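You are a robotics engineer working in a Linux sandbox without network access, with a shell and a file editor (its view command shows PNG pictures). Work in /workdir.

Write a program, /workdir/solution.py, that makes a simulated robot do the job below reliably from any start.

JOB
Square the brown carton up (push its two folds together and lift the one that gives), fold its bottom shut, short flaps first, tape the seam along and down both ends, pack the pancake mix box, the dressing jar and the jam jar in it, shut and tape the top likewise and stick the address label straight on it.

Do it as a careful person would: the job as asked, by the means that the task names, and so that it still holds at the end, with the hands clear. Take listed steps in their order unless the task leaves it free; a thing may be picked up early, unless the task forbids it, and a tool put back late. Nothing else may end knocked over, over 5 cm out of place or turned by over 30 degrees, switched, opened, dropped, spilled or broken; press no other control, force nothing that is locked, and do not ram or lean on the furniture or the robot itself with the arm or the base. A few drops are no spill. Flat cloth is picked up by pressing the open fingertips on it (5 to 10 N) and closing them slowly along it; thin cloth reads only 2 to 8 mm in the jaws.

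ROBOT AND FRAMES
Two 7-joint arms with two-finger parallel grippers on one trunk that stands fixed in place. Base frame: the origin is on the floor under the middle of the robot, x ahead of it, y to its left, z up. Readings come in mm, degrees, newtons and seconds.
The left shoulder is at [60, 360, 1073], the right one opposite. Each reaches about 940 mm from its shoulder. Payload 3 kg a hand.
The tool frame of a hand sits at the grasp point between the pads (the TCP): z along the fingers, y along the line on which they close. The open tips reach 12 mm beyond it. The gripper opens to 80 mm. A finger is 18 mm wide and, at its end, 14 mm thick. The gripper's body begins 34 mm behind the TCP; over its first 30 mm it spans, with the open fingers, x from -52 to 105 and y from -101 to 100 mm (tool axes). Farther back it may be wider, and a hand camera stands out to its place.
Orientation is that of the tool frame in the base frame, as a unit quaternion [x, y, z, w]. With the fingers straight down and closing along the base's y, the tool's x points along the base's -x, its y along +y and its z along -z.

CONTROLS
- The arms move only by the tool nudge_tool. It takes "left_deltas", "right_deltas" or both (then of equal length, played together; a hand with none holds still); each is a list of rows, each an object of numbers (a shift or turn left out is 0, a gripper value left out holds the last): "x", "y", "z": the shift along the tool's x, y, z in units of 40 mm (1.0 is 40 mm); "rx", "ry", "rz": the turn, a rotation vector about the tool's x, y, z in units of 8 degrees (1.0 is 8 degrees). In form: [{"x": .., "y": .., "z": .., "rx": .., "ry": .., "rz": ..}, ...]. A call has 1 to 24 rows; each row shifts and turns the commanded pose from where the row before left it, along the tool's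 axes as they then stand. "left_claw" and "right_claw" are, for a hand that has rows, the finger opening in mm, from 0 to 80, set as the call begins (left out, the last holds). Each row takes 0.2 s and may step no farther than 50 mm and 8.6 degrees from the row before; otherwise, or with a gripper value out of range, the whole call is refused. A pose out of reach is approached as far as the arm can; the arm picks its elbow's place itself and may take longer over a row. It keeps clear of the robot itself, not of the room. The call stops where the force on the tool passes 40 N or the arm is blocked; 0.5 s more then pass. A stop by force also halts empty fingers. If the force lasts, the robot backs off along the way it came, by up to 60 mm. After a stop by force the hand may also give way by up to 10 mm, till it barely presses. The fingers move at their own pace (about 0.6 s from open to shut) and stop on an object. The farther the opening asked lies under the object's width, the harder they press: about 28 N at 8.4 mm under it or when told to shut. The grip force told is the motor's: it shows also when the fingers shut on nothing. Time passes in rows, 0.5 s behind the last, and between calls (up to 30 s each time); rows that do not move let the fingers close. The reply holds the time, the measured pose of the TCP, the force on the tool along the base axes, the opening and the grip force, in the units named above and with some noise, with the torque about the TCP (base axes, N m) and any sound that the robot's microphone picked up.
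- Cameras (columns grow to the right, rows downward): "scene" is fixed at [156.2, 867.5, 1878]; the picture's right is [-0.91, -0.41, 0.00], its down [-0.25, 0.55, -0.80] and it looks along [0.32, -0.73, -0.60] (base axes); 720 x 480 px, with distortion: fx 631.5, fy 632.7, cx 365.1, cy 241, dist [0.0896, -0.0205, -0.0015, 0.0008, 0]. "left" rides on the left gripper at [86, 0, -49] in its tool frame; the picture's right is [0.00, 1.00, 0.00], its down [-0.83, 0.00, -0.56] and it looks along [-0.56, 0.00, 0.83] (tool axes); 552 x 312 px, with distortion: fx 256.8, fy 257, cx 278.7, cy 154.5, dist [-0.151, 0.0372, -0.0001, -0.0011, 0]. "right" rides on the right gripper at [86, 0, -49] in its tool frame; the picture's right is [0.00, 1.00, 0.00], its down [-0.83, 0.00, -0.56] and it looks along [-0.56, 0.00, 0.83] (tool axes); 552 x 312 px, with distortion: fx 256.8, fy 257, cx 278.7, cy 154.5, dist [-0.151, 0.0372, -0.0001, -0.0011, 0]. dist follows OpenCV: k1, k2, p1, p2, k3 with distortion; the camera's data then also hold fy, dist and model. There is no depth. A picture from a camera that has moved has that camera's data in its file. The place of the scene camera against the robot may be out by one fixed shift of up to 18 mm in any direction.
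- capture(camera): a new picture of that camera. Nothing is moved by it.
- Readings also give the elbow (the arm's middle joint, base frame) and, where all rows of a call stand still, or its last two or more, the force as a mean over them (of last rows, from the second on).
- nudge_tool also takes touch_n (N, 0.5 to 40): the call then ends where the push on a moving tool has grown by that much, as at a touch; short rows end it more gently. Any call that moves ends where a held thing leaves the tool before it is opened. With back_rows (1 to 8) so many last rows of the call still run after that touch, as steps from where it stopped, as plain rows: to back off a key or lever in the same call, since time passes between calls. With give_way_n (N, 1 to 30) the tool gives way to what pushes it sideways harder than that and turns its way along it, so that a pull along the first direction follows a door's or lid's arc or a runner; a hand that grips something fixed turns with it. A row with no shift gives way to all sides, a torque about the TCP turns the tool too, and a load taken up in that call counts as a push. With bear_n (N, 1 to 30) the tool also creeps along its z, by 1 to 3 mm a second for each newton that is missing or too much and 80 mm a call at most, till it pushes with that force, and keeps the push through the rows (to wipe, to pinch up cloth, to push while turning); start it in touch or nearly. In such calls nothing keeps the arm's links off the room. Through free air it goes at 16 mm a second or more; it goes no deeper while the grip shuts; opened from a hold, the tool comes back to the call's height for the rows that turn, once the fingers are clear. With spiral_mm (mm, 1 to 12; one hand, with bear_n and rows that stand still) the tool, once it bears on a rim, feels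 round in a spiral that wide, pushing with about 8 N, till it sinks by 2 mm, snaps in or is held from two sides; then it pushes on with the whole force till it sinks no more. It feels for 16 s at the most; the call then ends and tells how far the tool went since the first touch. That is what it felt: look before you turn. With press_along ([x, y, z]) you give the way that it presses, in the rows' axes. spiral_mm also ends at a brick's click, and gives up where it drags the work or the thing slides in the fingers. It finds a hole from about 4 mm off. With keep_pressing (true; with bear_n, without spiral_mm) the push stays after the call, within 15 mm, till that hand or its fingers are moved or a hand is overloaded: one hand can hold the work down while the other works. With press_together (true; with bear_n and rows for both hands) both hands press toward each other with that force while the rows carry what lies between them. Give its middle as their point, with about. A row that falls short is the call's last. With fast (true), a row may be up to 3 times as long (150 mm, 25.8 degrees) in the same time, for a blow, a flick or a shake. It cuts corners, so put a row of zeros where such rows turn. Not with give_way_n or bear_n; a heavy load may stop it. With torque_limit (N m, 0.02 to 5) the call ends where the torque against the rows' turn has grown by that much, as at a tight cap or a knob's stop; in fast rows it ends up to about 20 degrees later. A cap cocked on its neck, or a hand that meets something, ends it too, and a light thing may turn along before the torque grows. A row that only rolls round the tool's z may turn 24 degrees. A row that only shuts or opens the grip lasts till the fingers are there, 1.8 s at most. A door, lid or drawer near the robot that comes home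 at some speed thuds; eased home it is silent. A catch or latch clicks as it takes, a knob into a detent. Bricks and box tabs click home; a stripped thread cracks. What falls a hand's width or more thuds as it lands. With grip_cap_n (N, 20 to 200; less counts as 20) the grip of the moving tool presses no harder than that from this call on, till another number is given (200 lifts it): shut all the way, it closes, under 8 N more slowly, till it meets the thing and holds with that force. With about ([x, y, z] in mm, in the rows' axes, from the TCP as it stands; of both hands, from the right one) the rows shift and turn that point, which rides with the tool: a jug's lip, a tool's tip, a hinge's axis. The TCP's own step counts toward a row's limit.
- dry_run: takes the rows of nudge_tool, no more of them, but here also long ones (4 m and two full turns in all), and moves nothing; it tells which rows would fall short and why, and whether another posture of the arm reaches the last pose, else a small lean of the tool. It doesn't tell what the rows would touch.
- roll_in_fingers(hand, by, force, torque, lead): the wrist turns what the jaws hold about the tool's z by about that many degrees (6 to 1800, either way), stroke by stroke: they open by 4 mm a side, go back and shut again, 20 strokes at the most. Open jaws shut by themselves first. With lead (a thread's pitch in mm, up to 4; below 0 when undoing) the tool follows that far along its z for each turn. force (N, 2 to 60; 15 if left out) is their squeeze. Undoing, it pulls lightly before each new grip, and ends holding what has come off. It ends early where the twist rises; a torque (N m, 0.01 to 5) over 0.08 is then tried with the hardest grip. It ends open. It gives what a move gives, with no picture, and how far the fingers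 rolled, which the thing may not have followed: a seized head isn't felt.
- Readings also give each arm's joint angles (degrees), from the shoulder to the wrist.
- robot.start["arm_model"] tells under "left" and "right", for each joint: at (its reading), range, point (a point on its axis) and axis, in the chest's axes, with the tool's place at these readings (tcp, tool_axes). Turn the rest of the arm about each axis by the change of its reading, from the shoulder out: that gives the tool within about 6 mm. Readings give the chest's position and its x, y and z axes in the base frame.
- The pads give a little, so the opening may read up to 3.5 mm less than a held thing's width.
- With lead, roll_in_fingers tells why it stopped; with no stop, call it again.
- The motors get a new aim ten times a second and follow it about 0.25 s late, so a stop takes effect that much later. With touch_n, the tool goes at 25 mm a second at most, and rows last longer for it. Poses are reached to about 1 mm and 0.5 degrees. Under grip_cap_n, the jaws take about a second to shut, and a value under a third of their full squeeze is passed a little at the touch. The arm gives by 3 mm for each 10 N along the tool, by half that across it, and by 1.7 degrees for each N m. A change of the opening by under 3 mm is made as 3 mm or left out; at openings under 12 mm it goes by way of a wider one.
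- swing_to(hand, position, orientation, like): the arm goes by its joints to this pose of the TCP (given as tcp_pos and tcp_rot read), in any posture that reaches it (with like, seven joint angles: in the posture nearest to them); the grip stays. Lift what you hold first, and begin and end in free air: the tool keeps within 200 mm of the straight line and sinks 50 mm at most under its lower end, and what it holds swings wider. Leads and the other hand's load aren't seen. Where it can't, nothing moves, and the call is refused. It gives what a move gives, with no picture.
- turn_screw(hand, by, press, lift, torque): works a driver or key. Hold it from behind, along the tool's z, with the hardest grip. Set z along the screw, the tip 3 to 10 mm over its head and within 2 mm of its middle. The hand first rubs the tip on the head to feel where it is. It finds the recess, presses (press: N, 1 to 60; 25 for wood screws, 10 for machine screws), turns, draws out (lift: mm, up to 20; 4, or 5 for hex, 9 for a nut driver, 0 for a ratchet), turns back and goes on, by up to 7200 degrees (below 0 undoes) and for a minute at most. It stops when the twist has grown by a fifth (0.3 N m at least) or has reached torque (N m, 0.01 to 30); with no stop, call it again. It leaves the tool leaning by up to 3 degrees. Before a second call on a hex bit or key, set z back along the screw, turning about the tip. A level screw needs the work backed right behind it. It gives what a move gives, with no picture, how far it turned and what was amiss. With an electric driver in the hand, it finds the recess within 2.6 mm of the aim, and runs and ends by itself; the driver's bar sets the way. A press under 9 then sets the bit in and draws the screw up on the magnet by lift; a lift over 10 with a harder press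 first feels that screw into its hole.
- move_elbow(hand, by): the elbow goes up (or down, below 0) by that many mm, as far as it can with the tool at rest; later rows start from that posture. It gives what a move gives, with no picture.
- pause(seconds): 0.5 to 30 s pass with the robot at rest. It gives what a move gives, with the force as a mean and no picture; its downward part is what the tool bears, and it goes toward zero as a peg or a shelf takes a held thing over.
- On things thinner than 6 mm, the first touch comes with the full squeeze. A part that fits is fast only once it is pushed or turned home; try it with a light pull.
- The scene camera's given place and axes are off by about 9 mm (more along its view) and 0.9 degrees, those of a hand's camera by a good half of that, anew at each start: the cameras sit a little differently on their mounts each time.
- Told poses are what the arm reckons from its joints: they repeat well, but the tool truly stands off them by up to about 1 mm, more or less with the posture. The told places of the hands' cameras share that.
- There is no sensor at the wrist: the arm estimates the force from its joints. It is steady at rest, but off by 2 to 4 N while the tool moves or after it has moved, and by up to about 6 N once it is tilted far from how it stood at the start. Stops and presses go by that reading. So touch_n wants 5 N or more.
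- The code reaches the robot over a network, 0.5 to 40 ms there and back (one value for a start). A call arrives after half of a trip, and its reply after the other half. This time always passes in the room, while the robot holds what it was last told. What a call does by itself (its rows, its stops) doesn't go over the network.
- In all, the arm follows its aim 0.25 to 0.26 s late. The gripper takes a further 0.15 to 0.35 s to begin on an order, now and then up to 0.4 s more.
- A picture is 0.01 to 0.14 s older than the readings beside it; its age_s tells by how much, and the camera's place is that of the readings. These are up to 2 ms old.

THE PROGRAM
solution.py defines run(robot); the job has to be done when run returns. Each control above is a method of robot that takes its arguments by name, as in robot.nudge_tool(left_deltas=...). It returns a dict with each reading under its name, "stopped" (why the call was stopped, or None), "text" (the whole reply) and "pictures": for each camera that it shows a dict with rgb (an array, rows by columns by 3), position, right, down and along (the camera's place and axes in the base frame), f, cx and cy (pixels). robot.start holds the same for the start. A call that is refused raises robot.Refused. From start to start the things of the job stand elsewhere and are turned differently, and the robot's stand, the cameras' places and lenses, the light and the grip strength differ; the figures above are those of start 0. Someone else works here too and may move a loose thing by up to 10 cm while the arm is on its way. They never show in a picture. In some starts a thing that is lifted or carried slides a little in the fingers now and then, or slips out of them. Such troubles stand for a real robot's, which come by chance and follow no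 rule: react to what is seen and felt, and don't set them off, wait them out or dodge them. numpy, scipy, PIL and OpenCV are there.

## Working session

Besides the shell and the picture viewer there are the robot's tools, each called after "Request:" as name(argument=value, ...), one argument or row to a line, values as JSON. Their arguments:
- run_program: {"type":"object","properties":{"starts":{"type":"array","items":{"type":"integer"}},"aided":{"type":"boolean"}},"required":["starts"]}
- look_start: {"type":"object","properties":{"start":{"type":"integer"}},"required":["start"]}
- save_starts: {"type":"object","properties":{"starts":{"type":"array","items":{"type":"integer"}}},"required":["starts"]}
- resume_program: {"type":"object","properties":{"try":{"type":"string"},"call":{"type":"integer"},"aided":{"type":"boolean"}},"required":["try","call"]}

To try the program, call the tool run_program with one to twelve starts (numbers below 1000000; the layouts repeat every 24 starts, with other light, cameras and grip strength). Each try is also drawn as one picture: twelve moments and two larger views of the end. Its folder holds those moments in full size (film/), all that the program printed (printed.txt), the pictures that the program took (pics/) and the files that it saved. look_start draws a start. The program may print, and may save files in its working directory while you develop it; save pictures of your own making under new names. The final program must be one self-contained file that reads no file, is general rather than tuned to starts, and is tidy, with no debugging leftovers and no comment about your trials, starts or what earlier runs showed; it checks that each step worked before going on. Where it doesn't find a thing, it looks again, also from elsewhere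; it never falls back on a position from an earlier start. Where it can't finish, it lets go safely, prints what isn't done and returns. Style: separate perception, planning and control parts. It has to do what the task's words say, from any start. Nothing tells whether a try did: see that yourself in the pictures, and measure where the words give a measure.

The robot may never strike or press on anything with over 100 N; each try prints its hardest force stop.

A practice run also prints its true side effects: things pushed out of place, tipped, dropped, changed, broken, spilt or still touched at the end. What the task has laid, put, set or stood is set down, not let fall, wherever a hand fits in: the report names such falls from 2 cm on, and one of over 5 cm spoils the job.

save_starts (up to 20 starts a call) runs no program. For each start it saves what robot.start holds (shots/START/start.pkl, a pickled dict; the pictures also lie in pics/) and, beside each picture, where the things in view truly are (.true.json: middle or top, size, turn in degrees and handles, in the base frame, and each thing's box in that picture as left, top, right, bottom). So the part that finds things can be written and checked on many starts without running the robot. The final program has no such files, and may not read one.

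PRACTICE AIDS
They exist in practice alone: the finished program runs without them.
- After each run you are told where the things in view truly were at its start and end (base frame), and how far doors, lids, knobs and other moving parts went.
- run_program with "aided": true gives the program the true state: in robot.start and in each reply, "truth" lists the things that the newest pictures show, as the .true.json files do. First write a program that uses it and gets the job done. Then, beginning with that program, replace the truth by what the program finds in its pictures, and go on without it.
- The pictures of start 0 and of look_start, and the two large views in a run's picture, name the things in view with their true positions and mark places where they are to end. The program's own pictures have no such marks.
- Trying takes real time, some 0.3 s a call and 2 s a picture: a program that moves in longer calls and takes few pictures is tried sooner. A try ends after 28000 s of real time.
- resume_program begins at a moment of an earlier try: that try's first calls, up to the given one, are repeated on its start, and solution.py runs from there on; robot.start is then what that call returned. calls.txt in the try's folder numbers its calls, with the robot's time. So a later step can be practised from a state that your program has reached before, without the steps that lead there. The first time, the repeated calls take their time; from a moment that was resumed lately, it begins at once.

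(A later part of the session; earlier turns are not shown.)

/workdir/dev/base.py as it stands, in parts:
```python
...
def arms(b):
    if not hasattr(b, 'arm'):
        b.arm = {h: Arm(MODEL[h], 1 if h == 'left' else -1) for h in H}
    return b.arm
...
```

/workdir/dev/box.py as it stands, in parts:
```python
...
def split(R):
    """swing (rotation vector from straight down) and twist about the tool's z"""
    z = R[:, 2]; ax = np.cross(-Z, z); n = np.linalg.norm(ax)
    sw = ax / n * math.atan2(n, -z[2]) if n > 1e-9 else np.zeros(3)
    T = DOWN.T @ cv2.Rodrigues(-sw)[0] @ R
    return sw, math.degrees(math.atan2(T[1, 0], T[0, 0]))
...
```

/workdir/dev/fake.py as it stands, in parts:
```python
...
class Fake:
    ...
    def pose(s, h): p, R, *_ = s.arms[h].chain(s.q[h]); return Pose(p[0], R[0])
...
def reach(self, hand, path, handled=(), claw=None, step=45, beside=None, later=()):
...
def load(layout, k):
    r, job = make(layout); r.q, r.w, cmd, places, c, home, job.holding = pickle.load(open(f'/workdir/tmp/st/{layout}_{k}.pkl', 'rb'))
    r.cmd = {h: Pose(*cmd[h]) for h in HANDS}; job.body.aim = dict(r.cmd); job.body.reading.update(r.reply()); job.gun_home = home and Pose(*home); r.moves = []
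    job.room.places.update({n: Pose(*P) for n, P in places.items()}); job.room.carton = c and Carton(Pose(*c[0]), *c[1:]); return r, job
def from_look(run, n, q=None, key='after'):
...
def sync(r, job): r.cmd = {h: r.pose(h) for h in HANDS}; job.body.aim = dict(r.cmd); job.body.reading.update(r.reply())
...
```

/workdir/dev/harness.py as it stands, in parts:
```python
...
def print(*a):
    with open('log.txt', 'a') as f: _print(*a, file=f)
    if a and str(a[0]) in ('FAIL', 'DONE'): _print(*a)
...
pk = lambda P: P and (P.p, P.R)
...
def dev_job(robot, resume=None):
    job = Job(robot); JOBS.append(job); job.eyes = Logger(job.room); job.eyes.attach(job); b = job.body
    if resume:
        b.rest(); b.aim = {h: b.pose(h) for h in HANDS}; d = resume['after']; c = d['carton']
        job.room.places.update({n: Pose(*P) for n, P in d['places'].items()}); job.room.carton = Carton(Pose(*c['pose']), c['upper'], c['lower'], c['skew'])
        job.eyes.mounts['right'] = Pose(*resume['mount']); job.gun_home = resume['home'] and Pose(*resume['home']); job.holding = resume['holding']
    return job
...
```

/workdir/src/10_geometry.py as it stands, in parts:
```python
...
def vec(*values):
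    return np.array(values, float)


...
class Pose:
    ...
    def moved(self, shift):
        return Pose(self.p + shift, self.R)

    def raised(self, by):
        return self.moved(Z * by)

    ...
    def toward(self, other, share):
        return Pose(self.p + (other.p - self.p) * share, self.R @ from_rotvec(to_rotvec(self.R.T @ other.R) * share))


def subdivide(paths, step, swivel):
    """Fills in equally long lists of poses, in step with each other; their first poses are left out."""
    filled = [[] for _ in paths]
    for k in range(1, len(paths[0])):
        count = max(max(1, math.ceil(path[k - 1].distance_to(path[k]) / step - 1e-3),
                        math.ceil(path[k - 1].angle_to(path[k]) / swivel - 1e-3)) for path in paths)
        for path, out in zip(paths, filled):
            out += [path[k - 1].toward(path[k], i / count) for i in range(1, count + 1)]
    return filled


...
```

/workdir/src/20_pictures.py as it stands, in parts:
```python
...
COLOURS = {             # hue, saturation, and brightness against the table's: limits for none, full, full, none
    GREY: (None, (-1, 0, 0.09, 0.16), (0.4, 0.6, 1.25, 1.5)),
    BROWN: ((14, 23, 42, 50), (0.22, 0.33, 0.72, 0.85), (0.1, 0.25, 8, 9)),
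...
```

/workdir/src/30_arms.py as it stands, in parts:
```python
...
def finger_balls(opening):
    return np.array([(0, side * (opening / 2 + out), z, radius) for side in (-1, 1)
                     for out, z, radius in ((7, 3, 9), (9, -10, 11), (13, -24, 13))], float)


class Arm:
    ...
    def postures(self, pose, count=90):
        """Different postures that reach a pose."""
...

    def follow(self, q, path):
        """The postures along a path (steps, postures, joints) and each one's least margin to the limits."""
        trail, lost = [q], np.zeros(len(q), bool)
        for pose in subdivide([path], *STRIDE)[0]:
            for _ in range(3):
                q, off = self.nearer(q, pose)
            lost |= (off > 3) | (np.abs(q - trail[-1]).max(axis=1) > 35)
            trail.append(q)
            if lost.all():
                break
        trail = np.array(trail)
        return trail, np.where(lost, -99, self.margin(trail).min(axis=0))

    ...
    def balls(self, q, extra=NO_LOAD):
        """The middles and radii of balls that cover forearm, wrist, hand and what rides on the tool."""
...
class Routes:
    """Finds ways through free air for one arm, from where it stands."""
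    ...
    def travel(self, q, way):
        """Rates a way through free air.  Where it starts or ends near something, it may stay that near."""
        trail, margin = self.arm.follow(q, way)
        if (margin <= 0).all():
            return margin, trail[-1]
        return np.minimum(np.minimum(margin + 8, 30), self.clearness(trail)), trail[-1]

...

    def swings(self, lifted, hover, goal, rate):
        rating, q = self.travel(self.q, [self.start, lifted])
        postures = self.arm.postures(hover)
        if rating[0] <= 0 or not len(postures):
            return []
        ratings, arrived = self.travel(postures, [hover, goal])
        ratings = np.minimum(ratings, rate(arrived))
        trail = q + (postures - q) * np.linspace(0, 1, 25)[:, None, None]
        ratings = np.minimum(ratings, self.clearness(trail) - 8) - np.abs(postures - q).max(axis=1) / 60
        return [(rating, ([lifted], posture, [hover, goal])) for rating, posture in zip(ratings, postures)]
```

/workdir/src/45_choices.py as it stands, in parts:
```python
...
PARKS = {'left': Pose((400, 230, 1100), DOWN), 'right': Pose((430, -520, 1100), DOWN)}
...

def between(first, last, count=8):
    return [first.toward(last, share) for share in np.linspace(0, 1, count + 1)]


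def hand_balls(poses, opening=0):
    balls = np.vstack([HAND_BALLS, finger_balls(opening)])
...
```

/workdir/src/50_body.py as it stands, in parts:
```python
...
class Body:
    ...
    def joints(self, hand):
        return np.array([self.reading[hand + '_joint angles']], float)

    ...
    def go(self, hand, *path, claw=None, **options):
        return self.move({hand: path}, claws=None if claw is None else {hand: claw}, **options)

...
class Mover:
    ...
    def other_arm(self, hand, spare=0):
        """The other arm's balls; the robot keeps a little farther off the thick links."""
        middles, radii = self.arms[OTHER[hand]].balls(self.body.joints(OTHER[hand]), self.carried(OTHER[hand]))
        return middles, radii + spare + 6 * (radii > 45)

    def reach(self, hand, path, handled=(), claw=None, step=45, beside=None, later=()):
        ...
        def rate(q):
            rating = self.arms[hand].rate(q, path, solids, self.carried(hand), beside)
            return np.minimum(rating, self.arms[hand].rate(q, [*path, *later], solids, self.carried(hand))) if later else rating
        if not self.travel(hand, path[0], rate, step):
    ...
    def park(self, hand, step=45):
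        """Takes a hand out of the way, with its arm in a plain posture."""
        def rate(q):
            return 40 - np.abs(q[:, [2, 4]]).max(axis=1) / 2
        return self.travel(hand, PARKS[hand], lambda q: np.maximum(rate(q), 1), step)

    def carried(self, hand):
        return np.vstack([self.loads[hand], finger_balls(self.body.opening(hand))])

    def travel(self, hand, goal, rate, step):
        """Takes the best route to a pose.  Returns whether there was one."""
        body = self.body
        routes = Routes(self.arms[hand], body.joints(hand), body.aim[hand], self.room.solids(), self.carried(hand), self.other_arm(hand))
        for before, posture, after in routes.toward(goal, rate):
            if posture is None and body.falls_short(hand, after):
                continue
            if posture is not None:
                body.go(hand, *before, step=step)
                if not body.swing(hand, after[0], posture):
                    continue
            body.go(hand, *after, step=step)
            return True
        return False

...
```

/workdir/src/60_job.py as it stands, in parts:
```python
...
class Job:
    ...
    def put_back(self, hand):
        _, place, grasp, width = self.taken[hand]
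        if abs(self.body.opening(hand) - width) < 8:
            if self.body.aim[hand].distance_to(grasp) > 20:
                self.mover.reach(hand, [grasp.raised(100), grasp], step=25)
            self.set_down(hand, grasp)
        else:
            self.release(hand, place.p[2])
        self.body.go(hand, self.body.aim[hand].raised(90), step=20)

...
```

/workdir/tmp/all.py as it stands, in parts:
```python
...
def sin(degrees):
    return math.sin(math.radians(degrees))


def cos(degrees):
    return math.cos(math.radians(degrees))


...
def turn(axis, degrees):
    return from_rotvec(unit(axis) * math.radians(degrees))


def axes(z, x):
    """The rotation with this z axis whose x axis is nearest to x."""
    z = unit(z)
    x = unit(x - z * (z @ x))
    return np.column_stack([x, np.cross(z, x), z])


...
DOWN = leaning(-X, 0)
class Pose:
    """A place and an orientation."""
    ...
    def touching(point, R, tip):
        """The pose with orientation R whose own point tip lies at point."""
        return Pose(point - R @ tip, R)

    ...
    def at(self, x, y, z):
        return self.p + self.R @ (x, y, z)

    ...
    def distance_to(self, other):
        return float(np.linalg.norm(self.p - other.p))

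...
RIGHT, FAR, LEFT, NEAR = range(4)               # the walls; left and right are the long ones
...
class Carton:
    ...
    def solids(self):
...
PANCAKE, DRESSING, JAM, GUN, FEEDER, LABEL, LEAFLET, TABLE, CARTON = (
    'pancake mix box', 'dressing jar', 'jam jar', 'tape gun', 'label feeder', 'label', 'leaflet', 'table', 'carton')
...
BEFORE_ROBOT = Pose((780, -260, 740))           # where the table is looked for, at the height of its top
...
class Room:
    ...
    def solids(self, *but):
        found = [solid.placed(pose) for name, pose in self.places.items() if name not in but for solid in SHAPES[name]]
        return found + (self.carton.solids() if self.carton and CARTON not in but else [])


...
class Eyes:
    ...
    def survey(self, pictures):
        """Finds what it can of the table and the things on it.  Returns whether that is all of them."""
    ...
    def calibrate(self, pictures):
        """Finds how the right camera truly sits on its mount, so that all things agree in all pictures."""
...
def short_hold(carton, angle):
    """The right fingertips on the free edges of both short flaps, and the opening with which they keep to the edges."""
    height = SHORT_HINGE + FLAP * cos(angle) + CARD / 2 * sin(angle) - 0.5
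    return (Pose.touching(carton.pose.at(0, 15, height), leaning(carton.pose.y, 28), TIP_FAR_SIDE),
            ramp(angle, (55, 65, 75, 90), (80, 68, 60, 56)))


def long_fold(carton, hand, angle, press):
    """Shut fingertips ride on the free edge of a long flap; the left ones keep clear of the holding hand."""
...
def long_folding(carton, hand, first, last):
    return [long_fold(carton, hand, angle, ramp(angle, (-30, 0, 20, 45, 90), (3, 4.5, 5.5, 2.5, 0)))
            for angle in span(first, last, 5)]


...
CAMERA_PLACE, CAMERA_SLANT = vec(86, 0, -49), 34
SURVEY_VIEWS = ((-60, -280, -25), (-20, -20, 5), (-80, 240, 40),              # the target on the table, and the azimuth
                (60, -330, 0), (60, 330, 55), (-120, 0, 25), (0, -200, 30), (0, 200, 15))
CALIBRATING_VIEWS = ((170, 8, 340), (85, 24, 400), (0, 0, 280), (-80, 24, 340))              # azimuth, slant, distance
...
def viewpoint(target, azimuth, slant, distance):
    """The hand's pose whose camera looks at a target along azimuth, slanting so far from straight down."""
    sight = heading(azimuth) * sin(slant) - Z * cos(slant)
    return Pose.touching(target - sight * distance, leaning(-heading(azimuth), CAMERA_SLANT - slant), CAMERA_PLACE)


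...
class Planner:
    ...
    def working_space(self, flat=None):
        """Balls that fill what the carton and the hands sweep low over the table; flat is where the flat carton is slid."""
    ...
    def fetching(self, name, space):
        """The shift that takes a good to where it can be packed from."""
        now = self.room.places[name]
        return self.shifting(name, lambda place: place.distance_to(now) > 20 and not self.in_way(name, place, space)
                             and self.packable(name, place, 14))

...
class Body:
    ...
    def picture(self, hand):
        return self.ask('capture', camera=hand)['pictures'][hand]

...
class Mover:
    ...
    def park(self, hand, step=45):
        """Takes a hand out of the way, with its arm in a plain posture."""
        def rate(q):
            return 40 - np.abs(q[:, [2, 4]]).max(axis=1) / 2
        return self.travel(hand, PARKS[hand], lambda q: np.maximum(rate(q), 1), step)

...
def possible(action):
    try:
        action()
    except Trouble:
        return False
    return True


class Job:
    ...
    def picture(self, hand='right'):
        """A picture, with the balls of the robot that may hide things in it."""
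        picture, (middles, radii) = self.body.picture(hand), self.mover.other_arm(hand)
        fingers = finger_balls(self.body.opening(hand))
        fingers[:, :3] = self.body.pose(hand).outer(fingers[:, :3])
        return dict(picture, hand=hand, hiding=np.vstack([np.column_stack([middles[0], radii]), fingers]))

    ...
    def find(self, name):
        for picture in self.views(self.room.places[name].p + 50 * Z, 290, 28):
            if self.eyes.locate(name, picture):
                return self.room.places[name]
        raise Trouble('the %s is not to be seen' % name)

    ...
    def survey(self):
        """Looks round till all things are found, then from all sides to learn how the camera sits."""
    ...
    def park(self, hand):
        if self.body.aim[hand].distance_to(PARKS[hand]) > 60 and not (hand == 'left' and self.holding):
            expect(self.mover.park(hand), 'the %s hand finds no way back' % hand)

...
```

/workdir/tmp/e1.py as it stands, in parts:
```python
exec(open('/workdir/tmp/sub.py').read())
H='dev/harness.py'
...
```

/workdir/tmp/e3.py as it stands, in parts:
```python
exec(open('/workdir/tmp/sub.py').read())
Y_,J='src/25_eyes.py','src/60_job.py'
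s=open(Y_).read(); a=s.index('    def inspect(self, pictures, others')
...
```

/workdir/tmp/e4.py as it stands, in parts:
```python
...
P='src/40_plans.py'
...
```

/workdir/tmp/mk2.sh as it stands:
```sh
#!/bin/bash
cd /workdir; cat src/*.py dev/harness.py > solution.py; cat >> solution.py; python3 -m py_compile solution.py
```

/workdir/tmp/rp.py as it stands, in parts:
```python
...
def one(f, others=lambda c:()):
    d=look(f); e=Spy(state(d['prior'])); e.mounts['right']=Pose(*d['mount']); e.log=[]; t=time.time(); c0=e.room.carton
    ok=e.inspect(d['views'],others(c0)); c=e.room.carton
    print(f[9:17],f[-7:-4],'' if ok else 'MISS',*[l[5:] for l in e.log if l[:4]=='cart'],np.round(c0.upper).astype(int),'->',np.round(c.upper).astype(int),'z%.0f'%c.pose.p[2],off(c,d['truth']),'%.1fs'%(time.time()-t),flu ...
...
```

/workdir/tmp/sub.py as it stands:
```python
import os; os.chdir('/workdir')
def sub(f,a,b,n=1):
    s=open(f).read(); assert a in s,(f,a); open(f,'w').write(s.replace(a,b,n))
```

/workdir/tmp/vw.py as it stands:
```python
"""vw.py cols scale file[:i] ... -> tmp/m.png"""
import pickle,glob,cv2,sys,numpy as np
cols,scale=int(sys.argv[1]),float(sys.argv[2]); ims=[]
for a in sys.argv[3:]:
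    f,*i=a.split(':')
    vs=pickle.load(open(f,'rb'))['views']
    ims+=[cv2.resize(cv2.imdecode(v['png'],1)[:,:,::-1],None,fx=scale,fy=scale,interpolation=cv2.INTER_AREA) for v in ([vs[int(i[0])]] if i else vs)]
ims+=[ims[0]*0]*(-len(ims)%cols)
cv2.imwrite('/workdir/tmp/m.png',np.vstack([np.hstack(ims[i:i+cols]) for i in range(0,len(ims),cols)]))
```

```bash
cd /workdir; python3 - <<'E'
exec(open('/workdir/tmp/sub.py').read())
sub('src/30_arms.py','''    def follow(self, q, path):
        """The postures along a path (steps, postures, joints) and each one's least margin to the limits."""''','''    def follow(self, q, path, first=0):
        """The postures along a path (steps, postures, joints) and each one's least margin to the limits, from a first step on."""''')
sub('src/30_arms.py','self.margin(trail).min(axis=0))','self.margin(trail[first:]).min(axis=0))')
sub('src/30_arms.py','''        trail, margin = self.arm.follow(q, way)
        if (margin <= 0).all():''','''        trail, margin = self.arm.follow(q, way, 1)
        if (margin <= 0).all():''')
sub('src/30_arms.py','''    def swings(self, lifted''','''    def escape(self):
        """The end of a short straight move that frees an arm from a tight spot; or None."""
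        def room(trail):
            return self.arm.room(trail, self.solids, self.extra, self.other)[0]

        def freedom(trail):
            return min(room(trail[-1:]), 3 * self.arm.margin(trail[-1])[0], 60)
        now, goals = self.q[None], []
        for way in itertools.product((-1, 0, 1), (-1, 0, 1), (0, 1)):
            goal = self.start.moved(25 * vec(*way))
            trail, margin = self.arm.follow(self.q, between(self.start, goal, 4), 4)
            if margin[0] > 0 and room(trail) > min(room(now), 8) - 1 and freedom(trail) > freedom(now) + 4:
                goals.append((freedom(trail), goal))
        return max(goals, key=lambda entry: entry[0])[1] if goals else None

    def swings(self, lifted''')
sub('src/45_choices.py','''def between(first, last, count=8):
    return [first.toward(last, share) for share in np.linspace(0, 1, count + 1)]


''','')
sub('src/10_geometry.py','''def subdivide(paths''','''def between(first, last, count=8):
    return [first.toward(last, share) for share in np.linspace(0, 1, count + 1)]


def subdivide(paths''')
sub('src/50_body.py','''        return self.travel(hand, PARKS[hand], lambda q: np.maximum(rate(q), 1), step)
''','''        for _ in range(6):
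            if self.travel(hand, PARKS[hand], rate, step):
                return True
            freer = self.routes(hand).escape()
            if not freer:
                break
            self.body.go(hand, freer, step=10)
        return False
''')
sub('src/50_body.py','''            return 40 - np.abs(q[:, [2, 4]]).max(axis=1) / 2
''','''            return np.maximum(40 - np.abs(q[:, [2, 4]]).max(axis=1) / 2, 1)
''')
sub('src/50_body.py','''    def travel(self, hand, goal, rate, step):
        """Takes the best route to a pose.  Returns whether there was one."""
        body = self.body
        routes = Routes(self.arms[hand], body.joints(hand), body.aim[hand], self.room.solids(), self.carried(hand), self.other_arm(hand))
        for before, posture, after in routes.toward(goal, rate):
''','''    def routes(self, hand):
        return Routes(self.arms[hand], self.body.joints(hand), self.body.aim[hand], self.room.solids(), self.carried(hand), self.other_arm(hand))

    def travel(self, hand, goal, rate, step):
        """Takes the best route to a pose.  Returns whether there was one."""
        body = self.body
        for before, posture, after in self.routes(hand).toward(goal, rate):
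''')
sub('src/50_body.py','''            rating = self.arms[hand].rate(q, path, solids, self.carried(hand), beside)
''','''            rating = self.arms[hand].rate(q, path, solids, self.carried(hand), beside) - (0 if len(path) > 1 else 8)
''')
sub('src/60_job.py','''self.mover.reach(hand, [grasp.raised(100), grasp], step=25)''','''self.mover.reach(hand, [grasp.raised(100), grasp], (*self.room.places, CARTON), step=25)''')
E
cat > tmp/t6.py <<'E'
exec(open('/workdir/dev/fake.py').read().split("if __name__")[0])
for run,n in (('078_start7',64),('078_start1',68),('078_start15',80),('078_start2',65),('078_start7',21)):
    r,job=from_look(run,n); c=job.room.carton; job.holding=False
    print(run,c.pose.p,c.pose.yaw,np.round(c.upper))
    hold,_=short_hold(c,90); first=c.upper[LEFT]
    job.mover.reach('right',[hold.raised(90),hold],(CARTON,),80); job.body.go('right',hold,claw=56)
    print(' right',r.q['right'])
    fold=long_folding(c,'left',first,45); above=[fold[0].raised(20).moved(c.pose.y*60),fold[0].raised(20),fold[0].raised(9)]
    L=job.mover.arms['left']; path=above+fold; Q=L.postures(path[0]); tr,m=L.follow(Q,path); o=job.mover.other_arm('left')
    res=[]
    for i in np.flatnonzero(m>5):
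        mid,rad=L.balls(tr[:,i],finger_balls(0)); D=np.linalg.norm(mid[:,:,None]-o[0][0][None,None],axis=-1)-rad[None,:,None]-o[1][None,None]
        res.append((D.min().round(),m[i].round(),tr[0,i],[int(v) for v in np.unravel_index(D.argmin(),D.shape)],len(tr)))
    for x in sorted(res,key=lambda x:-x[0])[:4]: print('  ',*x)
E
python3 tmp/t6.py; grep -n "cart" runs/078_start15/log.txt | sed -n '/1[23][0-9][0-9] /p' | cut -c1-150; grep SHORT runs/078_start15/log.txt runs/078_start1/log.txt; grep -B4 "left hand fell" runs/078_start1/log.txt | cut -c1-170
```

```text
078_start7 [ 650. -214.  792.] 0.20132754666756217 [-9. 56. -9. 54.]
 right [[  9.  28.   2. 115.  44.  40.  66.]]
   0.0 15.0 [ 12.  26.  35. 128.  34. -18.  -7.] [15, 27, 6] 16
   0.0 15.0 [ 40.  23.  -8. 127. -37. -18.  66.] [15, 27, 6] 16
   0.0 16.0 [ 16.  24.  29. 129.  23. -17.   5.] [15, 27, 6] 16
   0.0 31.0 [ 67.  24. -22. 114. 111.   5. -67.] [15, 27, 6] 16
078_start1 [ 655. -214.  792.] -2.043245424554661 [-10.  54.  -9.  60.]
 right [[  9.  29.   2. 114.  44.  39.  67.]]
   1.0 16.0 [  7.  28.  40. 126.  36. -17. -13.] [15, 27, 6] 16
   1.0 16.0 [ 30.  24.   0. 125. -42. -17.  66.] [15, 27, 6] 16
   1.0 17.0 [ 12.  25.  30. 129.  13. -16.  10.] [15, 27, 6] 16
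   1.0 34.0 [ 65.  24. -21. 114. 108.   7. -66.] [15, 27, 6] 16
078_start15 [ 596. -221.  792.] 17.617473688845628 [ -9.  -2. -10.  -1.]
 right [[  7.  23.   4. 122.  38.  46.  53.]]
   0.0 18.0 [ 98.  26. -39. 133.  47. -15.  27.] [15, 27, 6] 16
   0.0 19.0 [107.  29. -59. 138.  -7. -14.  78.] [15, 27, 6] 16
   0.0 17.0 [ 92.  25. -31. 129.  63. -16.  10.] [15, 27, 6] 16
   0.0 5.0 [ 99.  31. -41. 112. 133. -10. -58.] [15, 27, 6] 16
078_start2 [ 644. -213.  792.] -1.3373535447474207 [90. 90. 90. 90.]
 right [[ 10.  27.   2. 116.  45.  39.  66.]]
   -10.0 13.0 [ 35.  39.  16. 115.  24. -20.   8.] [2, 28, 6] 14
   -10.0 14.0 [ 49.  38.  -8. 116. -18. -19.  55.] [2, 28, 6] 14
   -10.0 30.0 [ 70.  41. -21.  99. 118.   4. -67.] [2, 28, 6] 14
   -10.0 18.0 [ 59.  39.  -8.  96. 125.  -1. -81.] [2, 28, 6] 14
078_start7 [ 645. -203.  866.] -0.6109636328447162 [90. 90. 90. 90.]
 right [[ 18.  20.  -7. 116.  43.  47.  71.]]
   -14.0 21.0 [ 40.  28.   9. 118.  22. -12.  13.] [2, 29, 6] 14
   -14.0 21.0 [ 43.  28.  -1. 118. -17. -12.  51.] [2, 29, 6] 14
   -14.0 32.0 [ 64.  31. -13. 106.  90.  -0. -44.] [2, 29, 6] 14
   -14.0 25.0 [ 46.  30.   9. 108.  77.  -8. -38.] [2, 29, 6] 14
98:   80 t1236   cart 273/332 [ 595.6 -220.9] 17.6 [ -9  -2 -10  -1] 92.8 err[ 1.4 -2.8 -0.2] true -10 0 -8 0 skew 87.9  
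99:   81 t1258   cart 236/283 jam  14/20 [ 648.9 -219. ] 0.6 [ -9   1 -10   0] 92.8 err[ 1.2 -3.5 -0.2] true -10 0 -8 0 skew 87.9  GLANCE jam jar [50.
100:   82 t1294   cart 224/271 [ 648.9 -218.7] 0.5 [ -9  56 -10   0] 92.8 err[ 1.2 -3.1 -0.2] true -10 56 -8 0 skew 87.9  
101:   83 t1332   cart 247/277 [ 648.8 -217.8] 0.4 [-10  56  -9  56] 92.8 err[ 1.  -2.4 -0.2] true -10 56 -8 56 skew 87.9  
105:   85 t1386 MISS  cart 236/282 [ 648.8 -217.8] 0.4 [-10  90  -9  90] 92.8 err[ 1.  -2.4 -0.2] true -10 56 -9 56 skew 87.9  
106:   86 t1395   cart 467/558 [ 648.8 -217.2] 0.4 [-11  56  -8  56] 92.8 err[ 1.1 -1.6 -0.2] true -10 56 -9 56 skew 87.9  
runs/078_start15/log.txt:    SHORT ['left hand out of reach, approached as far as the arm can: row 5 (row 5: the arm would meet the other arm; short by 10.0 mm and 0.0 degrees)'] [38.4, 29.9, 12.0, 97.8, 137.1, -10.4, -101.8] [-118.3, -47.6, 120.6, 112.1, 79.7, 68.5, 50.8]
   65 t1181 r   tape 73/86 [ 837.5 -469. ] 57 err(1.5 1.0 -0.0)  
   66 t1187   cart 213/299 [ 658.1 -215.1] -1.3 [ -8   1 -10  10] 94.6 err[ 5.1 -0.1 -0.2] true -9 -1 -9 0 skew 87.9  
   67 t1224   cart 255/312 [ 655.8 -212.7] -2.1 [-11  55  -7   0] 94.6 err[ 0.   3.3 -0.2] true -9 56 -9 0 skew 87.9  
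   68 t1262   cart 201/277 [ 655.  -214.1] -2.0 [-10  54  -9  60] 94.6 err[-0.7  1.8 -0.2] true -9 56 -9 55 skew 87.9  
  TROUBLE the left hand fell short [('close', 2167), ('fold_long_flaps', 2145)]
```

```bash
cd /workdir; cat > tmp/t6.py <<'E'
exec(open('/workdir/dev/fake.py').read().split("if __name__")[0])
r,job=from_look('078_start15',83,q=dict(left=[38.4, 29.9, 12.0, 97.8, 137.1, -10.4, -101.8],right=[-118.3, -47.6, 120.6, 112.1, 79.7, 68.5, 50.8])); c=job.room.carton
r.w=dict(left=0,right=56); sync(r,job)
L=job.mover.arms['left']; o=job.mover.other_arm('left')
mid,rad=L.balls(r.q['left'],finger_balls(0)); D=np.linalg.norm(mid[0][:,None]-o[0][0][None],axis=-1)-rad[:,None]-o[1][None]
for k in np.argsort(D.ravel())[:6]: i,j=np.unravel_index(k,D.shape); print(i,j,D[i,j].round(),mid[0][i],o[0][0][j])
print([ (a,round(job.body.aim['left'].distance_to(long_fold(c,'left',a,4)))) for a in range(-10,50,5)])
fold=long_folding(c,'left',-9,45); tr,m=L.follow(r.q['left'],[job.body.aim['left']]+fold[4:]); mid,rad=L.balls(tr[:,0],finger_balls(0))
D=np.linalg.norm(mid[:,:,None]-o[0][0][None,None],axis=-1)-rad[None,:,None]-o[1][None,None]
for d in D: print(d.min().round(),np.unravel_index(d.argmin(),d.shape),d[:6,:6].min().round(),d[:6].min().round(),d[:,:6].min().round())
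E
python3 tmp/t6.py; grep -A3 -B8 "13[45][0-9]\.[0-9] s" runs/078_start15/calls.txt | head -40
```

```text
1 3 10.0 [ 388.  -88. 1109.] [ 413. -206. 1160.]
0 3 12.0 [ 449.  -74. 1142.] [ 413. -206. 1160.]
1 4 26.0 [ 388.  -88. 1109.] [ 329. -185. 1207.]
0 2 29.0 [ 449.  -74. 1142.] [ 533. -186. 1133.]
6 2 43.0 [ 511. -144. 1022.] [ 533. -186. 1133.]
6 0 43.0 [ 511. -144. 1022.] [ 579. -248. 1064.]
[(-10, 28), (-5, 32), (0, 37), (5, 43), (10, 49), (15, 55), (20, 62), (25, 69), (30, 75), (35, 82), (40, 88), (45, 94)]
10.0 (np.int64(1), np.int64(3)) 10.0 10.0 10.0
-8.0 (np.int64(0), np.int64(3)) -8.0 -8.0 -8.0
-25.0 (np.int64(0), np.int64(3)) -25.0 -25.0 -25.0
-30.0 (np.int64(0), np.int64(3)) -30.0 -30.0 -30.0
-34.0 (np.int64(0), np.int64(3)) -34.0 -34.0 -34.0
-37.0 (np.int64(0), np.int64(3)) -37.0 -37.0 -37.0
-40.0 (np.int64(0), np.int64(3)) -40.0 -40.0 -40.0
-42.0 (np.int64(0), np.int64(3)) -42.0 -42.0 -42.0
-44.0 (np.int64(0), np.int64(3)) -44.0 -44.0 -44.0
-44.0 (np.int64(0), np.int64(3)) -44.0 -44.0 -44.0
604 1317.5 s nudge_tool
605 1322.1 s nudge_tool
606 1326.4 s nudge_tool
607 1327.7 s nudge_tool
608 1327.8 s dry_run
609 1331.9 s nudge_tool
610 1331.9 s capture
611 1336.9 s dry_run
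612 1341.0 s nudge_tool
613 1341.8 s nudge_tool
614 1343.5 s nudge_tool
615 1344.4 s nudge_tool
616 1345.4 s nudge_tool
617 1346.5 s nudge_tool
618 1347.6 s nudge_tool
619 1348.8 s nudge_tool
620 1350.1 s nudge_tool
621 1351.3 s dry_run
622 1354.8 s nudge_tool
623 1357.9 s nudge_tool
624 1359.0 s pause
625 1362.1 s nudge_tool
626 1365.2 s nudge_tool
627 1366.5 s nudge_tool
```

```bash
cd /workdir; sed -n '86,98p' runs/078_start15/log.txt | cut -c1-200; python3 tmp/vw.py 3 1 runs/078_start15/look07[4-9].pkl
```

```text
   71 t1116   cart 252/288 [ 596.4 -219.1] 17.5 [-71  -1 -70  -2] 92.8 err[ 1.9 -1.  -0.2] true -68 0 -68 0 skew 87.9  
   72 t1150   cart 220/289 [ 596.5 -222. ] 17.7 [ -9   1 -10  -1] 92.8 err[ 2.2 -3.9 -0.2] true -10 0 -8 0 skew 87.9  
== 9 close 1150 call 439
   73 t1160 r   tape 85/86 [ 925.8 -554. ] 85 err(0.8 -3.0 -0.1)  
   74 t1167 r   tape 85/86 [ 925.9 -554. ] 85 err(0.9 -3.0 -0.0)  
   75 t1174 r   tape 86/86 [ 926.6 -552.7] 85 err(1.6 -1.7 0.0)  
    stopped stopped in row 2 (right hand): the force on the tool passed its limit at 40 N (the reading
  TROUBLE stopped in row 2 (right hand): the force on the tool passed its limit at 40 N (the readings are from after the stop); the commanded pose is now the measured one [('close', 2159), ('stage_gun
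   76 t1201 r   tape 83/86 [ 851.3 -548.6] 94 err(1.3 -2.6 -0.3) BY 75 
   77 t1206 r   tape 63/86 [ 850.8 -548.3] 94 err(0.8 -2.3 -0.2)  
   78 t1211 r   tape 82/86 [ 850.6 -547.6] 94 err(0.6 -1.6 -0.2)  
   79 t1228 r   tape 60/86 [ 816.9 -486.4] 98 err(0.9 -2.4 0.0)  
   80 t1236   cart 273/332 [ 595.6 -220.9] 17.6 [ -9  -2 -10  -1] 92.8 err[ 1.4 -2.8 -0.2] true -10 0 -8 0 skew 87.9  
```

View /workdir/tmp/m.png

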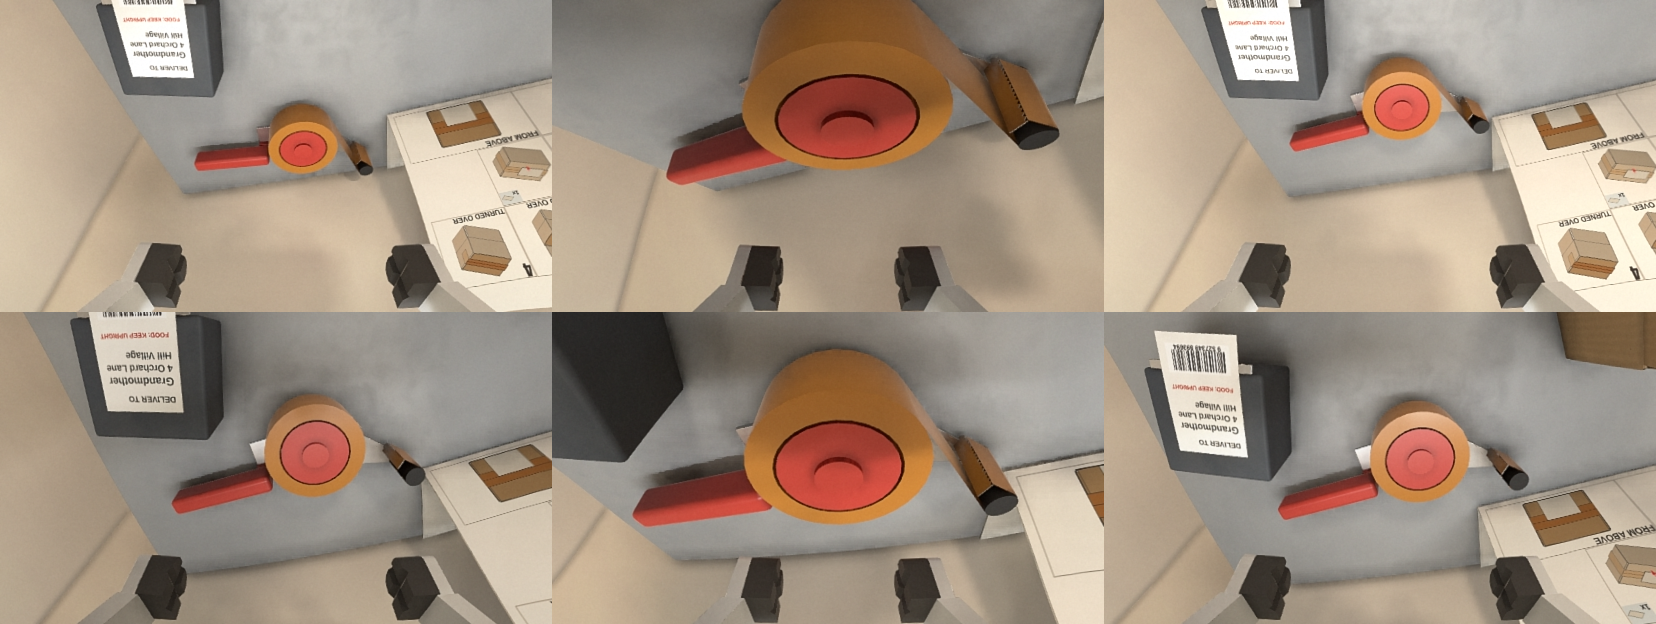

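```bash
cd /workdir; sed -n '56,87p' runs/078_start15/log.txt | cut -c1-150
```

```text
   44 t778   cart 203/388 cart 183/449 [ 642.3 -208.6] 0.6 [90 90 90 90] 87.2 err[ 1.6 -1.7 -0.4] true 90 90 90 90 skew 87.9  
   45 t823   cart 128/167 leaf 32/33 [ 662.1 -215.3] 1.0  87.2 err[ 0.8 -1.1  0. ] true  skew 87.9  GLANCE leaflet [34.4  3.1]
   46 t868   cart 237/302 [ 652.3 -217.8] -0.1 [ 1  1 -1 -1] 92.8 err[ 3.3 -3.3 -0.2] true 0 0 0 0 skew 87.9  
== 6 open_out 868 call 315
   47 t877 r   jam  17/17 [788.1 -51.9] 0 err(1.1 -1.9 0.0)  
   48 t883 r   jam  17/17 [788.3 -51.2] 0 err(1.3 -1.2 0.0)  
   49 t900 MISS  cart 227/288 [ 652.3 -217.8] -0.1 [ 1  1 -1 -1] 92.8 err[-3.  -6.8 -0.2] true 0 - 2 0 skew 87.9  
   50 t908   cart 478/599 [ 596.5 -218. ] 17.6 [1 2 0 0] 92.8 err[ 1.6 -2.1 -0.2] true 0 2 0 0 skew 87.9 BY 56 
   51 t951   cart 262/302 [ 596.3 -219.3] 17.6 [-69   0 -66  -2] 92.8 err[ 2.  -1.2 -0.2] true -68 1 -68 0 skew 87.9  
== 7 pack 951 call 346
   52 t959   cart 260/289 [ 596.3 -219.1] 17.5 [-71   0 -71  -2] 92.8 err[ 2.  -1.  -0.2] true -68 1 -68 0 skew 87.9  
   53 t968 r   panc 36/36 [588.9  47. ] -93 err(0.9 -1.0 0.2)  
   54 t973 r   panc 36/36 [588.9  47.1] -93 err(0.9 -0.9 0.2)  
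   55 t1002 r   panc 21/36 [ 594.4 -223.1] 108 err(-0.6 -1.1 -0.4)  
   56 t1004   cart 259/290 [ 596.4 -219.3] 17.5 [-71  -1 -70  -2] 92.8 err[ 1.9 -1.2 -0.2] true -68 0 -68 0 skew 87.9  
   57 t1013 r   dres 16/16 [763.6  34. ] 0 err(1.6 -2.0 0.0)  
   58 t1017 r   dres 18/18 [764.   34.4] 0 err(2.0 -1.6 0.0)  
   59 t1040 r   dres 17/17 [ 652.8 -203.8] 18 err(0.8 -1.8 0.0)  
   60 t1042   cart 252/283 [ 596.4 -219.1] 17.5 [-71  -1 -70  -2] 92.8 err[ 1.9 -1.  -0.2] true -68 0 -68 0 skew 87.9  
   61 t1051 r   jam  16/16 [695.6 -14.3] 0 err(1.6 -1.3 0.0)  
   62 t1058 r   jam  14/17 [694.9 -14.7] 0 err(0.9 -1.7 0.0)  
   63 t1085 r MISS  jam  0/13 [ 539.2 -236.2] 19 err(-0.8 -0.2 0.0)  
   64 t1088 r MISS  [ 539.2 -236.2] 19 err(-0.8 -0.2 0.0)  
   65 t1091 r MISS  jam  0/11 [ 539.2 -236.2] 19 err(-0.8 -0.2 0.0)  
   66 t1093 r MISS  [ 539.2 -236.2] 19 err(-0.8 -0.2 0.0)  
   67 t1096 r MISS  [ 539.2 -236.2] 19 err(-0.8 -0.2 0.0)  
   68 t1101 r MISS  [ 539.2 -236.2] 19 err(-0.8 -0.2 0.0)  
   69 t1106 r MISS  [ 539.2 -236.2] 19 err(-0.8 -0.2 0.0)  
   70 t1112 r   jam  15/16 [ 541.3 -237.5] 19 err(1.3 -1.5 0.0)  
== 8 gather 1112 call 427
   71 t1116   cart 252/288 [ 596.4 -219.1] 17.5 [-71  -1 -70  -2] 92.8 err[ 1.9 -1.  -0.2] true -68 0 -68 0 skew 87.9  
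   72 t1150   cart 220/289 [ 596.5 -222. ] 17.7 [ -9   1 -10  -1] 92.8 err[ 2.2 -3.9 -0.2] true -10 0 -8 0 skew 87.9  
```

```bash
cd /workdir; cat > tmp/t6.py <<'E'
exec(open('/workdir/dev/fake.py').read().split("if __name__")[0])
r,job=from_look('078_start15',48); c=job.room.carton
space=job.planner.working_space(); hand,path=job.planner.fetching(JAM,space); print(hand,[p.p for p in path],path[0].R.round(2).tolist(), job.body.aim['right'].p)
A=job.mover.arms[hand]; Q=A.postures(path[0]); tr,m=A.follow(Q,path)
for i in np.flatnonzero(m>0): print(Q[i],m[i].round(),A.room(tr[:,[i]],c.solids(),finger_balls(60)))
E
python3 tmp/t6.py; awk '$2>860 && $2<910' runs/078_start15/calls.txt | cut -c1-60; ls runs/078_start15/film | head -20;  python3 tmp/vw.py 3 1 runs/078_start15/look04[6-9].pkl runs/078_start15/look050.pkl:1
```

```text
right [array([786., -52., 894.]), array([786., -52., 804.]), array([786., -52., 820.]), array([774., -47., 820.]), array([762., -43., 820.]), array([750., -38., 820.]), array([739., -33., 820.]), array([727., -28., 820.]), array([715., -23., 820.]), array([703., -18., 820.]), array([692., -14., 820.]), array([692., -14., 804.])] [[-0.89, -0.39, 0.22], [-0.38, 0.92, 0.09], [-0.24, 0.0, -0.97]] [786. -54. 894.]
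[ 15.  49.  11.  76. -12.  42.   6.] 41.0 [4.]
[ 31.  49. -11.  76.  12.  42.  -6.] 41.0 [4.]
[-10.  62.  51.  73. -54.  54.  24.] 30.0 [4.]
[ 48.  55. -36.  75.  38.  47. -18.] 36.0 [4.]
[25. 48. -2. 77.  2. 41. -1.] 42.0 [4.]
[ 42.  52. -26.  76.  28.  45. -14.] 39.0 [4.]
[-18.  76.  72.  72. -78.  66.  29.] 16.0 [4.]
[-117.  -74.  110.   72.   75.   65.  -29.] 18.0 [4.]
[-142.  -50.  160.   76.   21.   43.  -11.] 2.0 [4.]
[  2.  52.  29.  75. -31.  45.  15.] 38.0 [4.]
[-133.  -54.  145.   75.   37.   47.  -18.] 15.0 [4.]
[ -4.  56.  39.  74. -41.  49.  20.] 35.0 [4.]
[-121.  -66.  122.   73.   61.   57.  -26.] 26.0 [4.]
[-16.  70.  65.  72. -70.  61.  28.] 21.0 [4.]
[-115.  -82.  100.   72.   86.   71.  -30.] 11.0 [4.]
[-124.  -61.  130.   73.   53.   53.  -24.] 29.0 [4.]
[ 65.  79. -77.  72.  82.  69. -29.] 13.0 [4.]
[ 61.  68. -61.  72.  65.  59. -27.] 24.0 [4.]
376 860.2 s nudge_tool
377 860.2 s dry_run
378 864.4 s nudge_tool
379 864.4 s dry_run
380 867.7 s nudge_tool
381 867.7 s capture
382 873.8 s dry_run
383 876.9 s nudge_tool
384 876.9 s capture
385 878.7 s nudge_tool
386 879.6 s dry_run
387 882.7 s nudge_tool
388 882.7 s capture
389 884.1 s nudge_tool
390 886.1 s nudge_tool
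391 887.2 s nudge_tool
392 888.3 s nudge_tool
393 890.7 s nudge_tool
394 891.4 s nudge_tool
395 894.2 s nudge_tool
396 895.4 s nudge_tool
397 896.7 s nudge_tool
398 897.7 s nudge_tool
399 897.7 s dry_run
400 900.5 s nudge_tool
401 900.5 s capture
402 905.9 s dry_run
403 908.0 s nudge_tool
404 908.0 s capture
00_0s.png
01_63s.png
02_100s.png
03_166s.png
04_285s.png
05_405s.png
06_624s.png
07_820s.png
08_1022s.png
09_1265s.png
10_1480s.png
11_1784s.png
```

View /workdir/tmp/m.png

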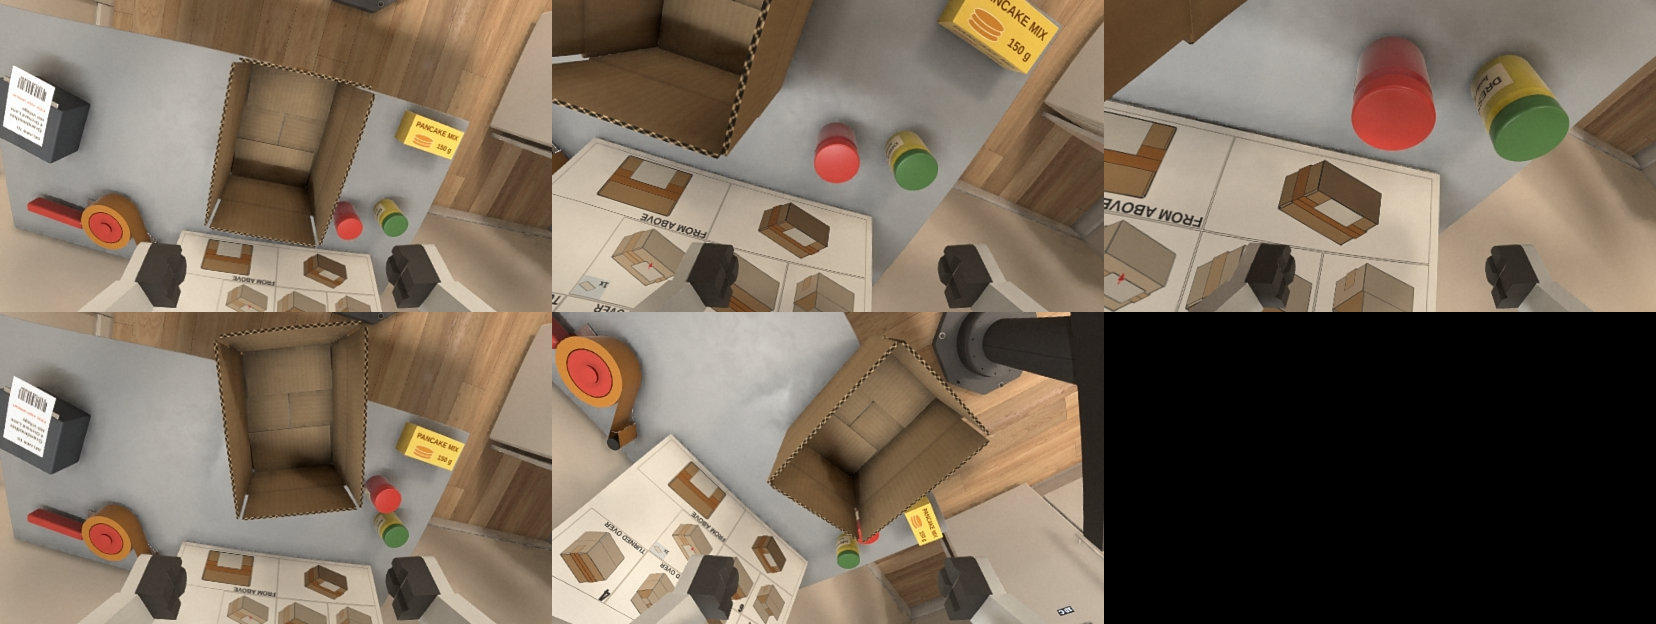

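```bash
cd /workdir; python3 - <<'E'
exec(open('/workdir/tmp/sub.py').read())
sub('src/20_pictures.py',"GREY: (None, (-1, 0, 0.09, 0.16), (0.4, 0.6, 1.25, 1.5)),","GREY: (None, (-1, 0, 0.08, 0.14), (0.4, 0.6, 1.25, 1.5)),")
E
tmp/mk2.sh <<'E'
def run(robot):
    job = dev_job(robot); b = job.body; P = job.room.places
    if robot.start['left_tcp_pos'][1] > 500:
        job.park('left')
        L = Pose((400, 260, 1130), axes(vec(0, -cos(34), sin(34)) , Z * 1.0))
        L = Pose.touching(vec(430, 200, 1120), axes(vec(0, -cos(34), sin(34)), vec(0, sin(34), cos(34))), CAMERA_PLACE)
        job.mover.reach('left', [L])
        out = []
        for yaw in (-45, 0, 45, 90, 135):
            job.mover.reach('right', [Pose((430, -130, 990), turn(Z, yaw) @ DOWN)])
            pic = job.picture('left'); out.append((pic, pk(b.pose('right')), b.joints('right')))
        pickle.dump(out, open('hand.pkl', 'wb'))
        return
    pics = []
    job.body.go('left', Pose((330, 150, 1120), DOWN))
    for ahead, aside, az in SURVEY_VIEWS[:3] + SURVEY_VIEWS[3:]:
        if possible(lambda: job.mover.reach('right', [viewpoint((P.get(TABLE) or BEFORE_ROBOT).at(ahead, aside, 0), az, 35, 480)])): pics.append(job.picture())
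        if len(pics) >= 3 and job.eyes.survey(pics): break
    for azimuth, slant, distance in CALIBRATING_VIEWS:
        if possible(lambda: job.mover.reach('right', [viewpoint(job.room.carton.pose.p, azimuth, slant, distance)])): pics.append(job.picture())
    job.eyes.calibrate(pics)
    print(P[TABLE].p, P[TABLE].yaw)
    job.find(GUN); job.find(FEEDER)
E
python3 - <<'E'
import pickle
for L in (0,4,6,13): print(pickle.load(open(f'/workdir/shots/{L}/start.pkl','rb'))['left_tcp_pos'])
E
```

```text
[435.4, 547.9, 1035.9]
[407.3, 50.5, 1091.9]
[545.4, 131.3, 1002.0]
[482.8, 46.9, 991.3]
```

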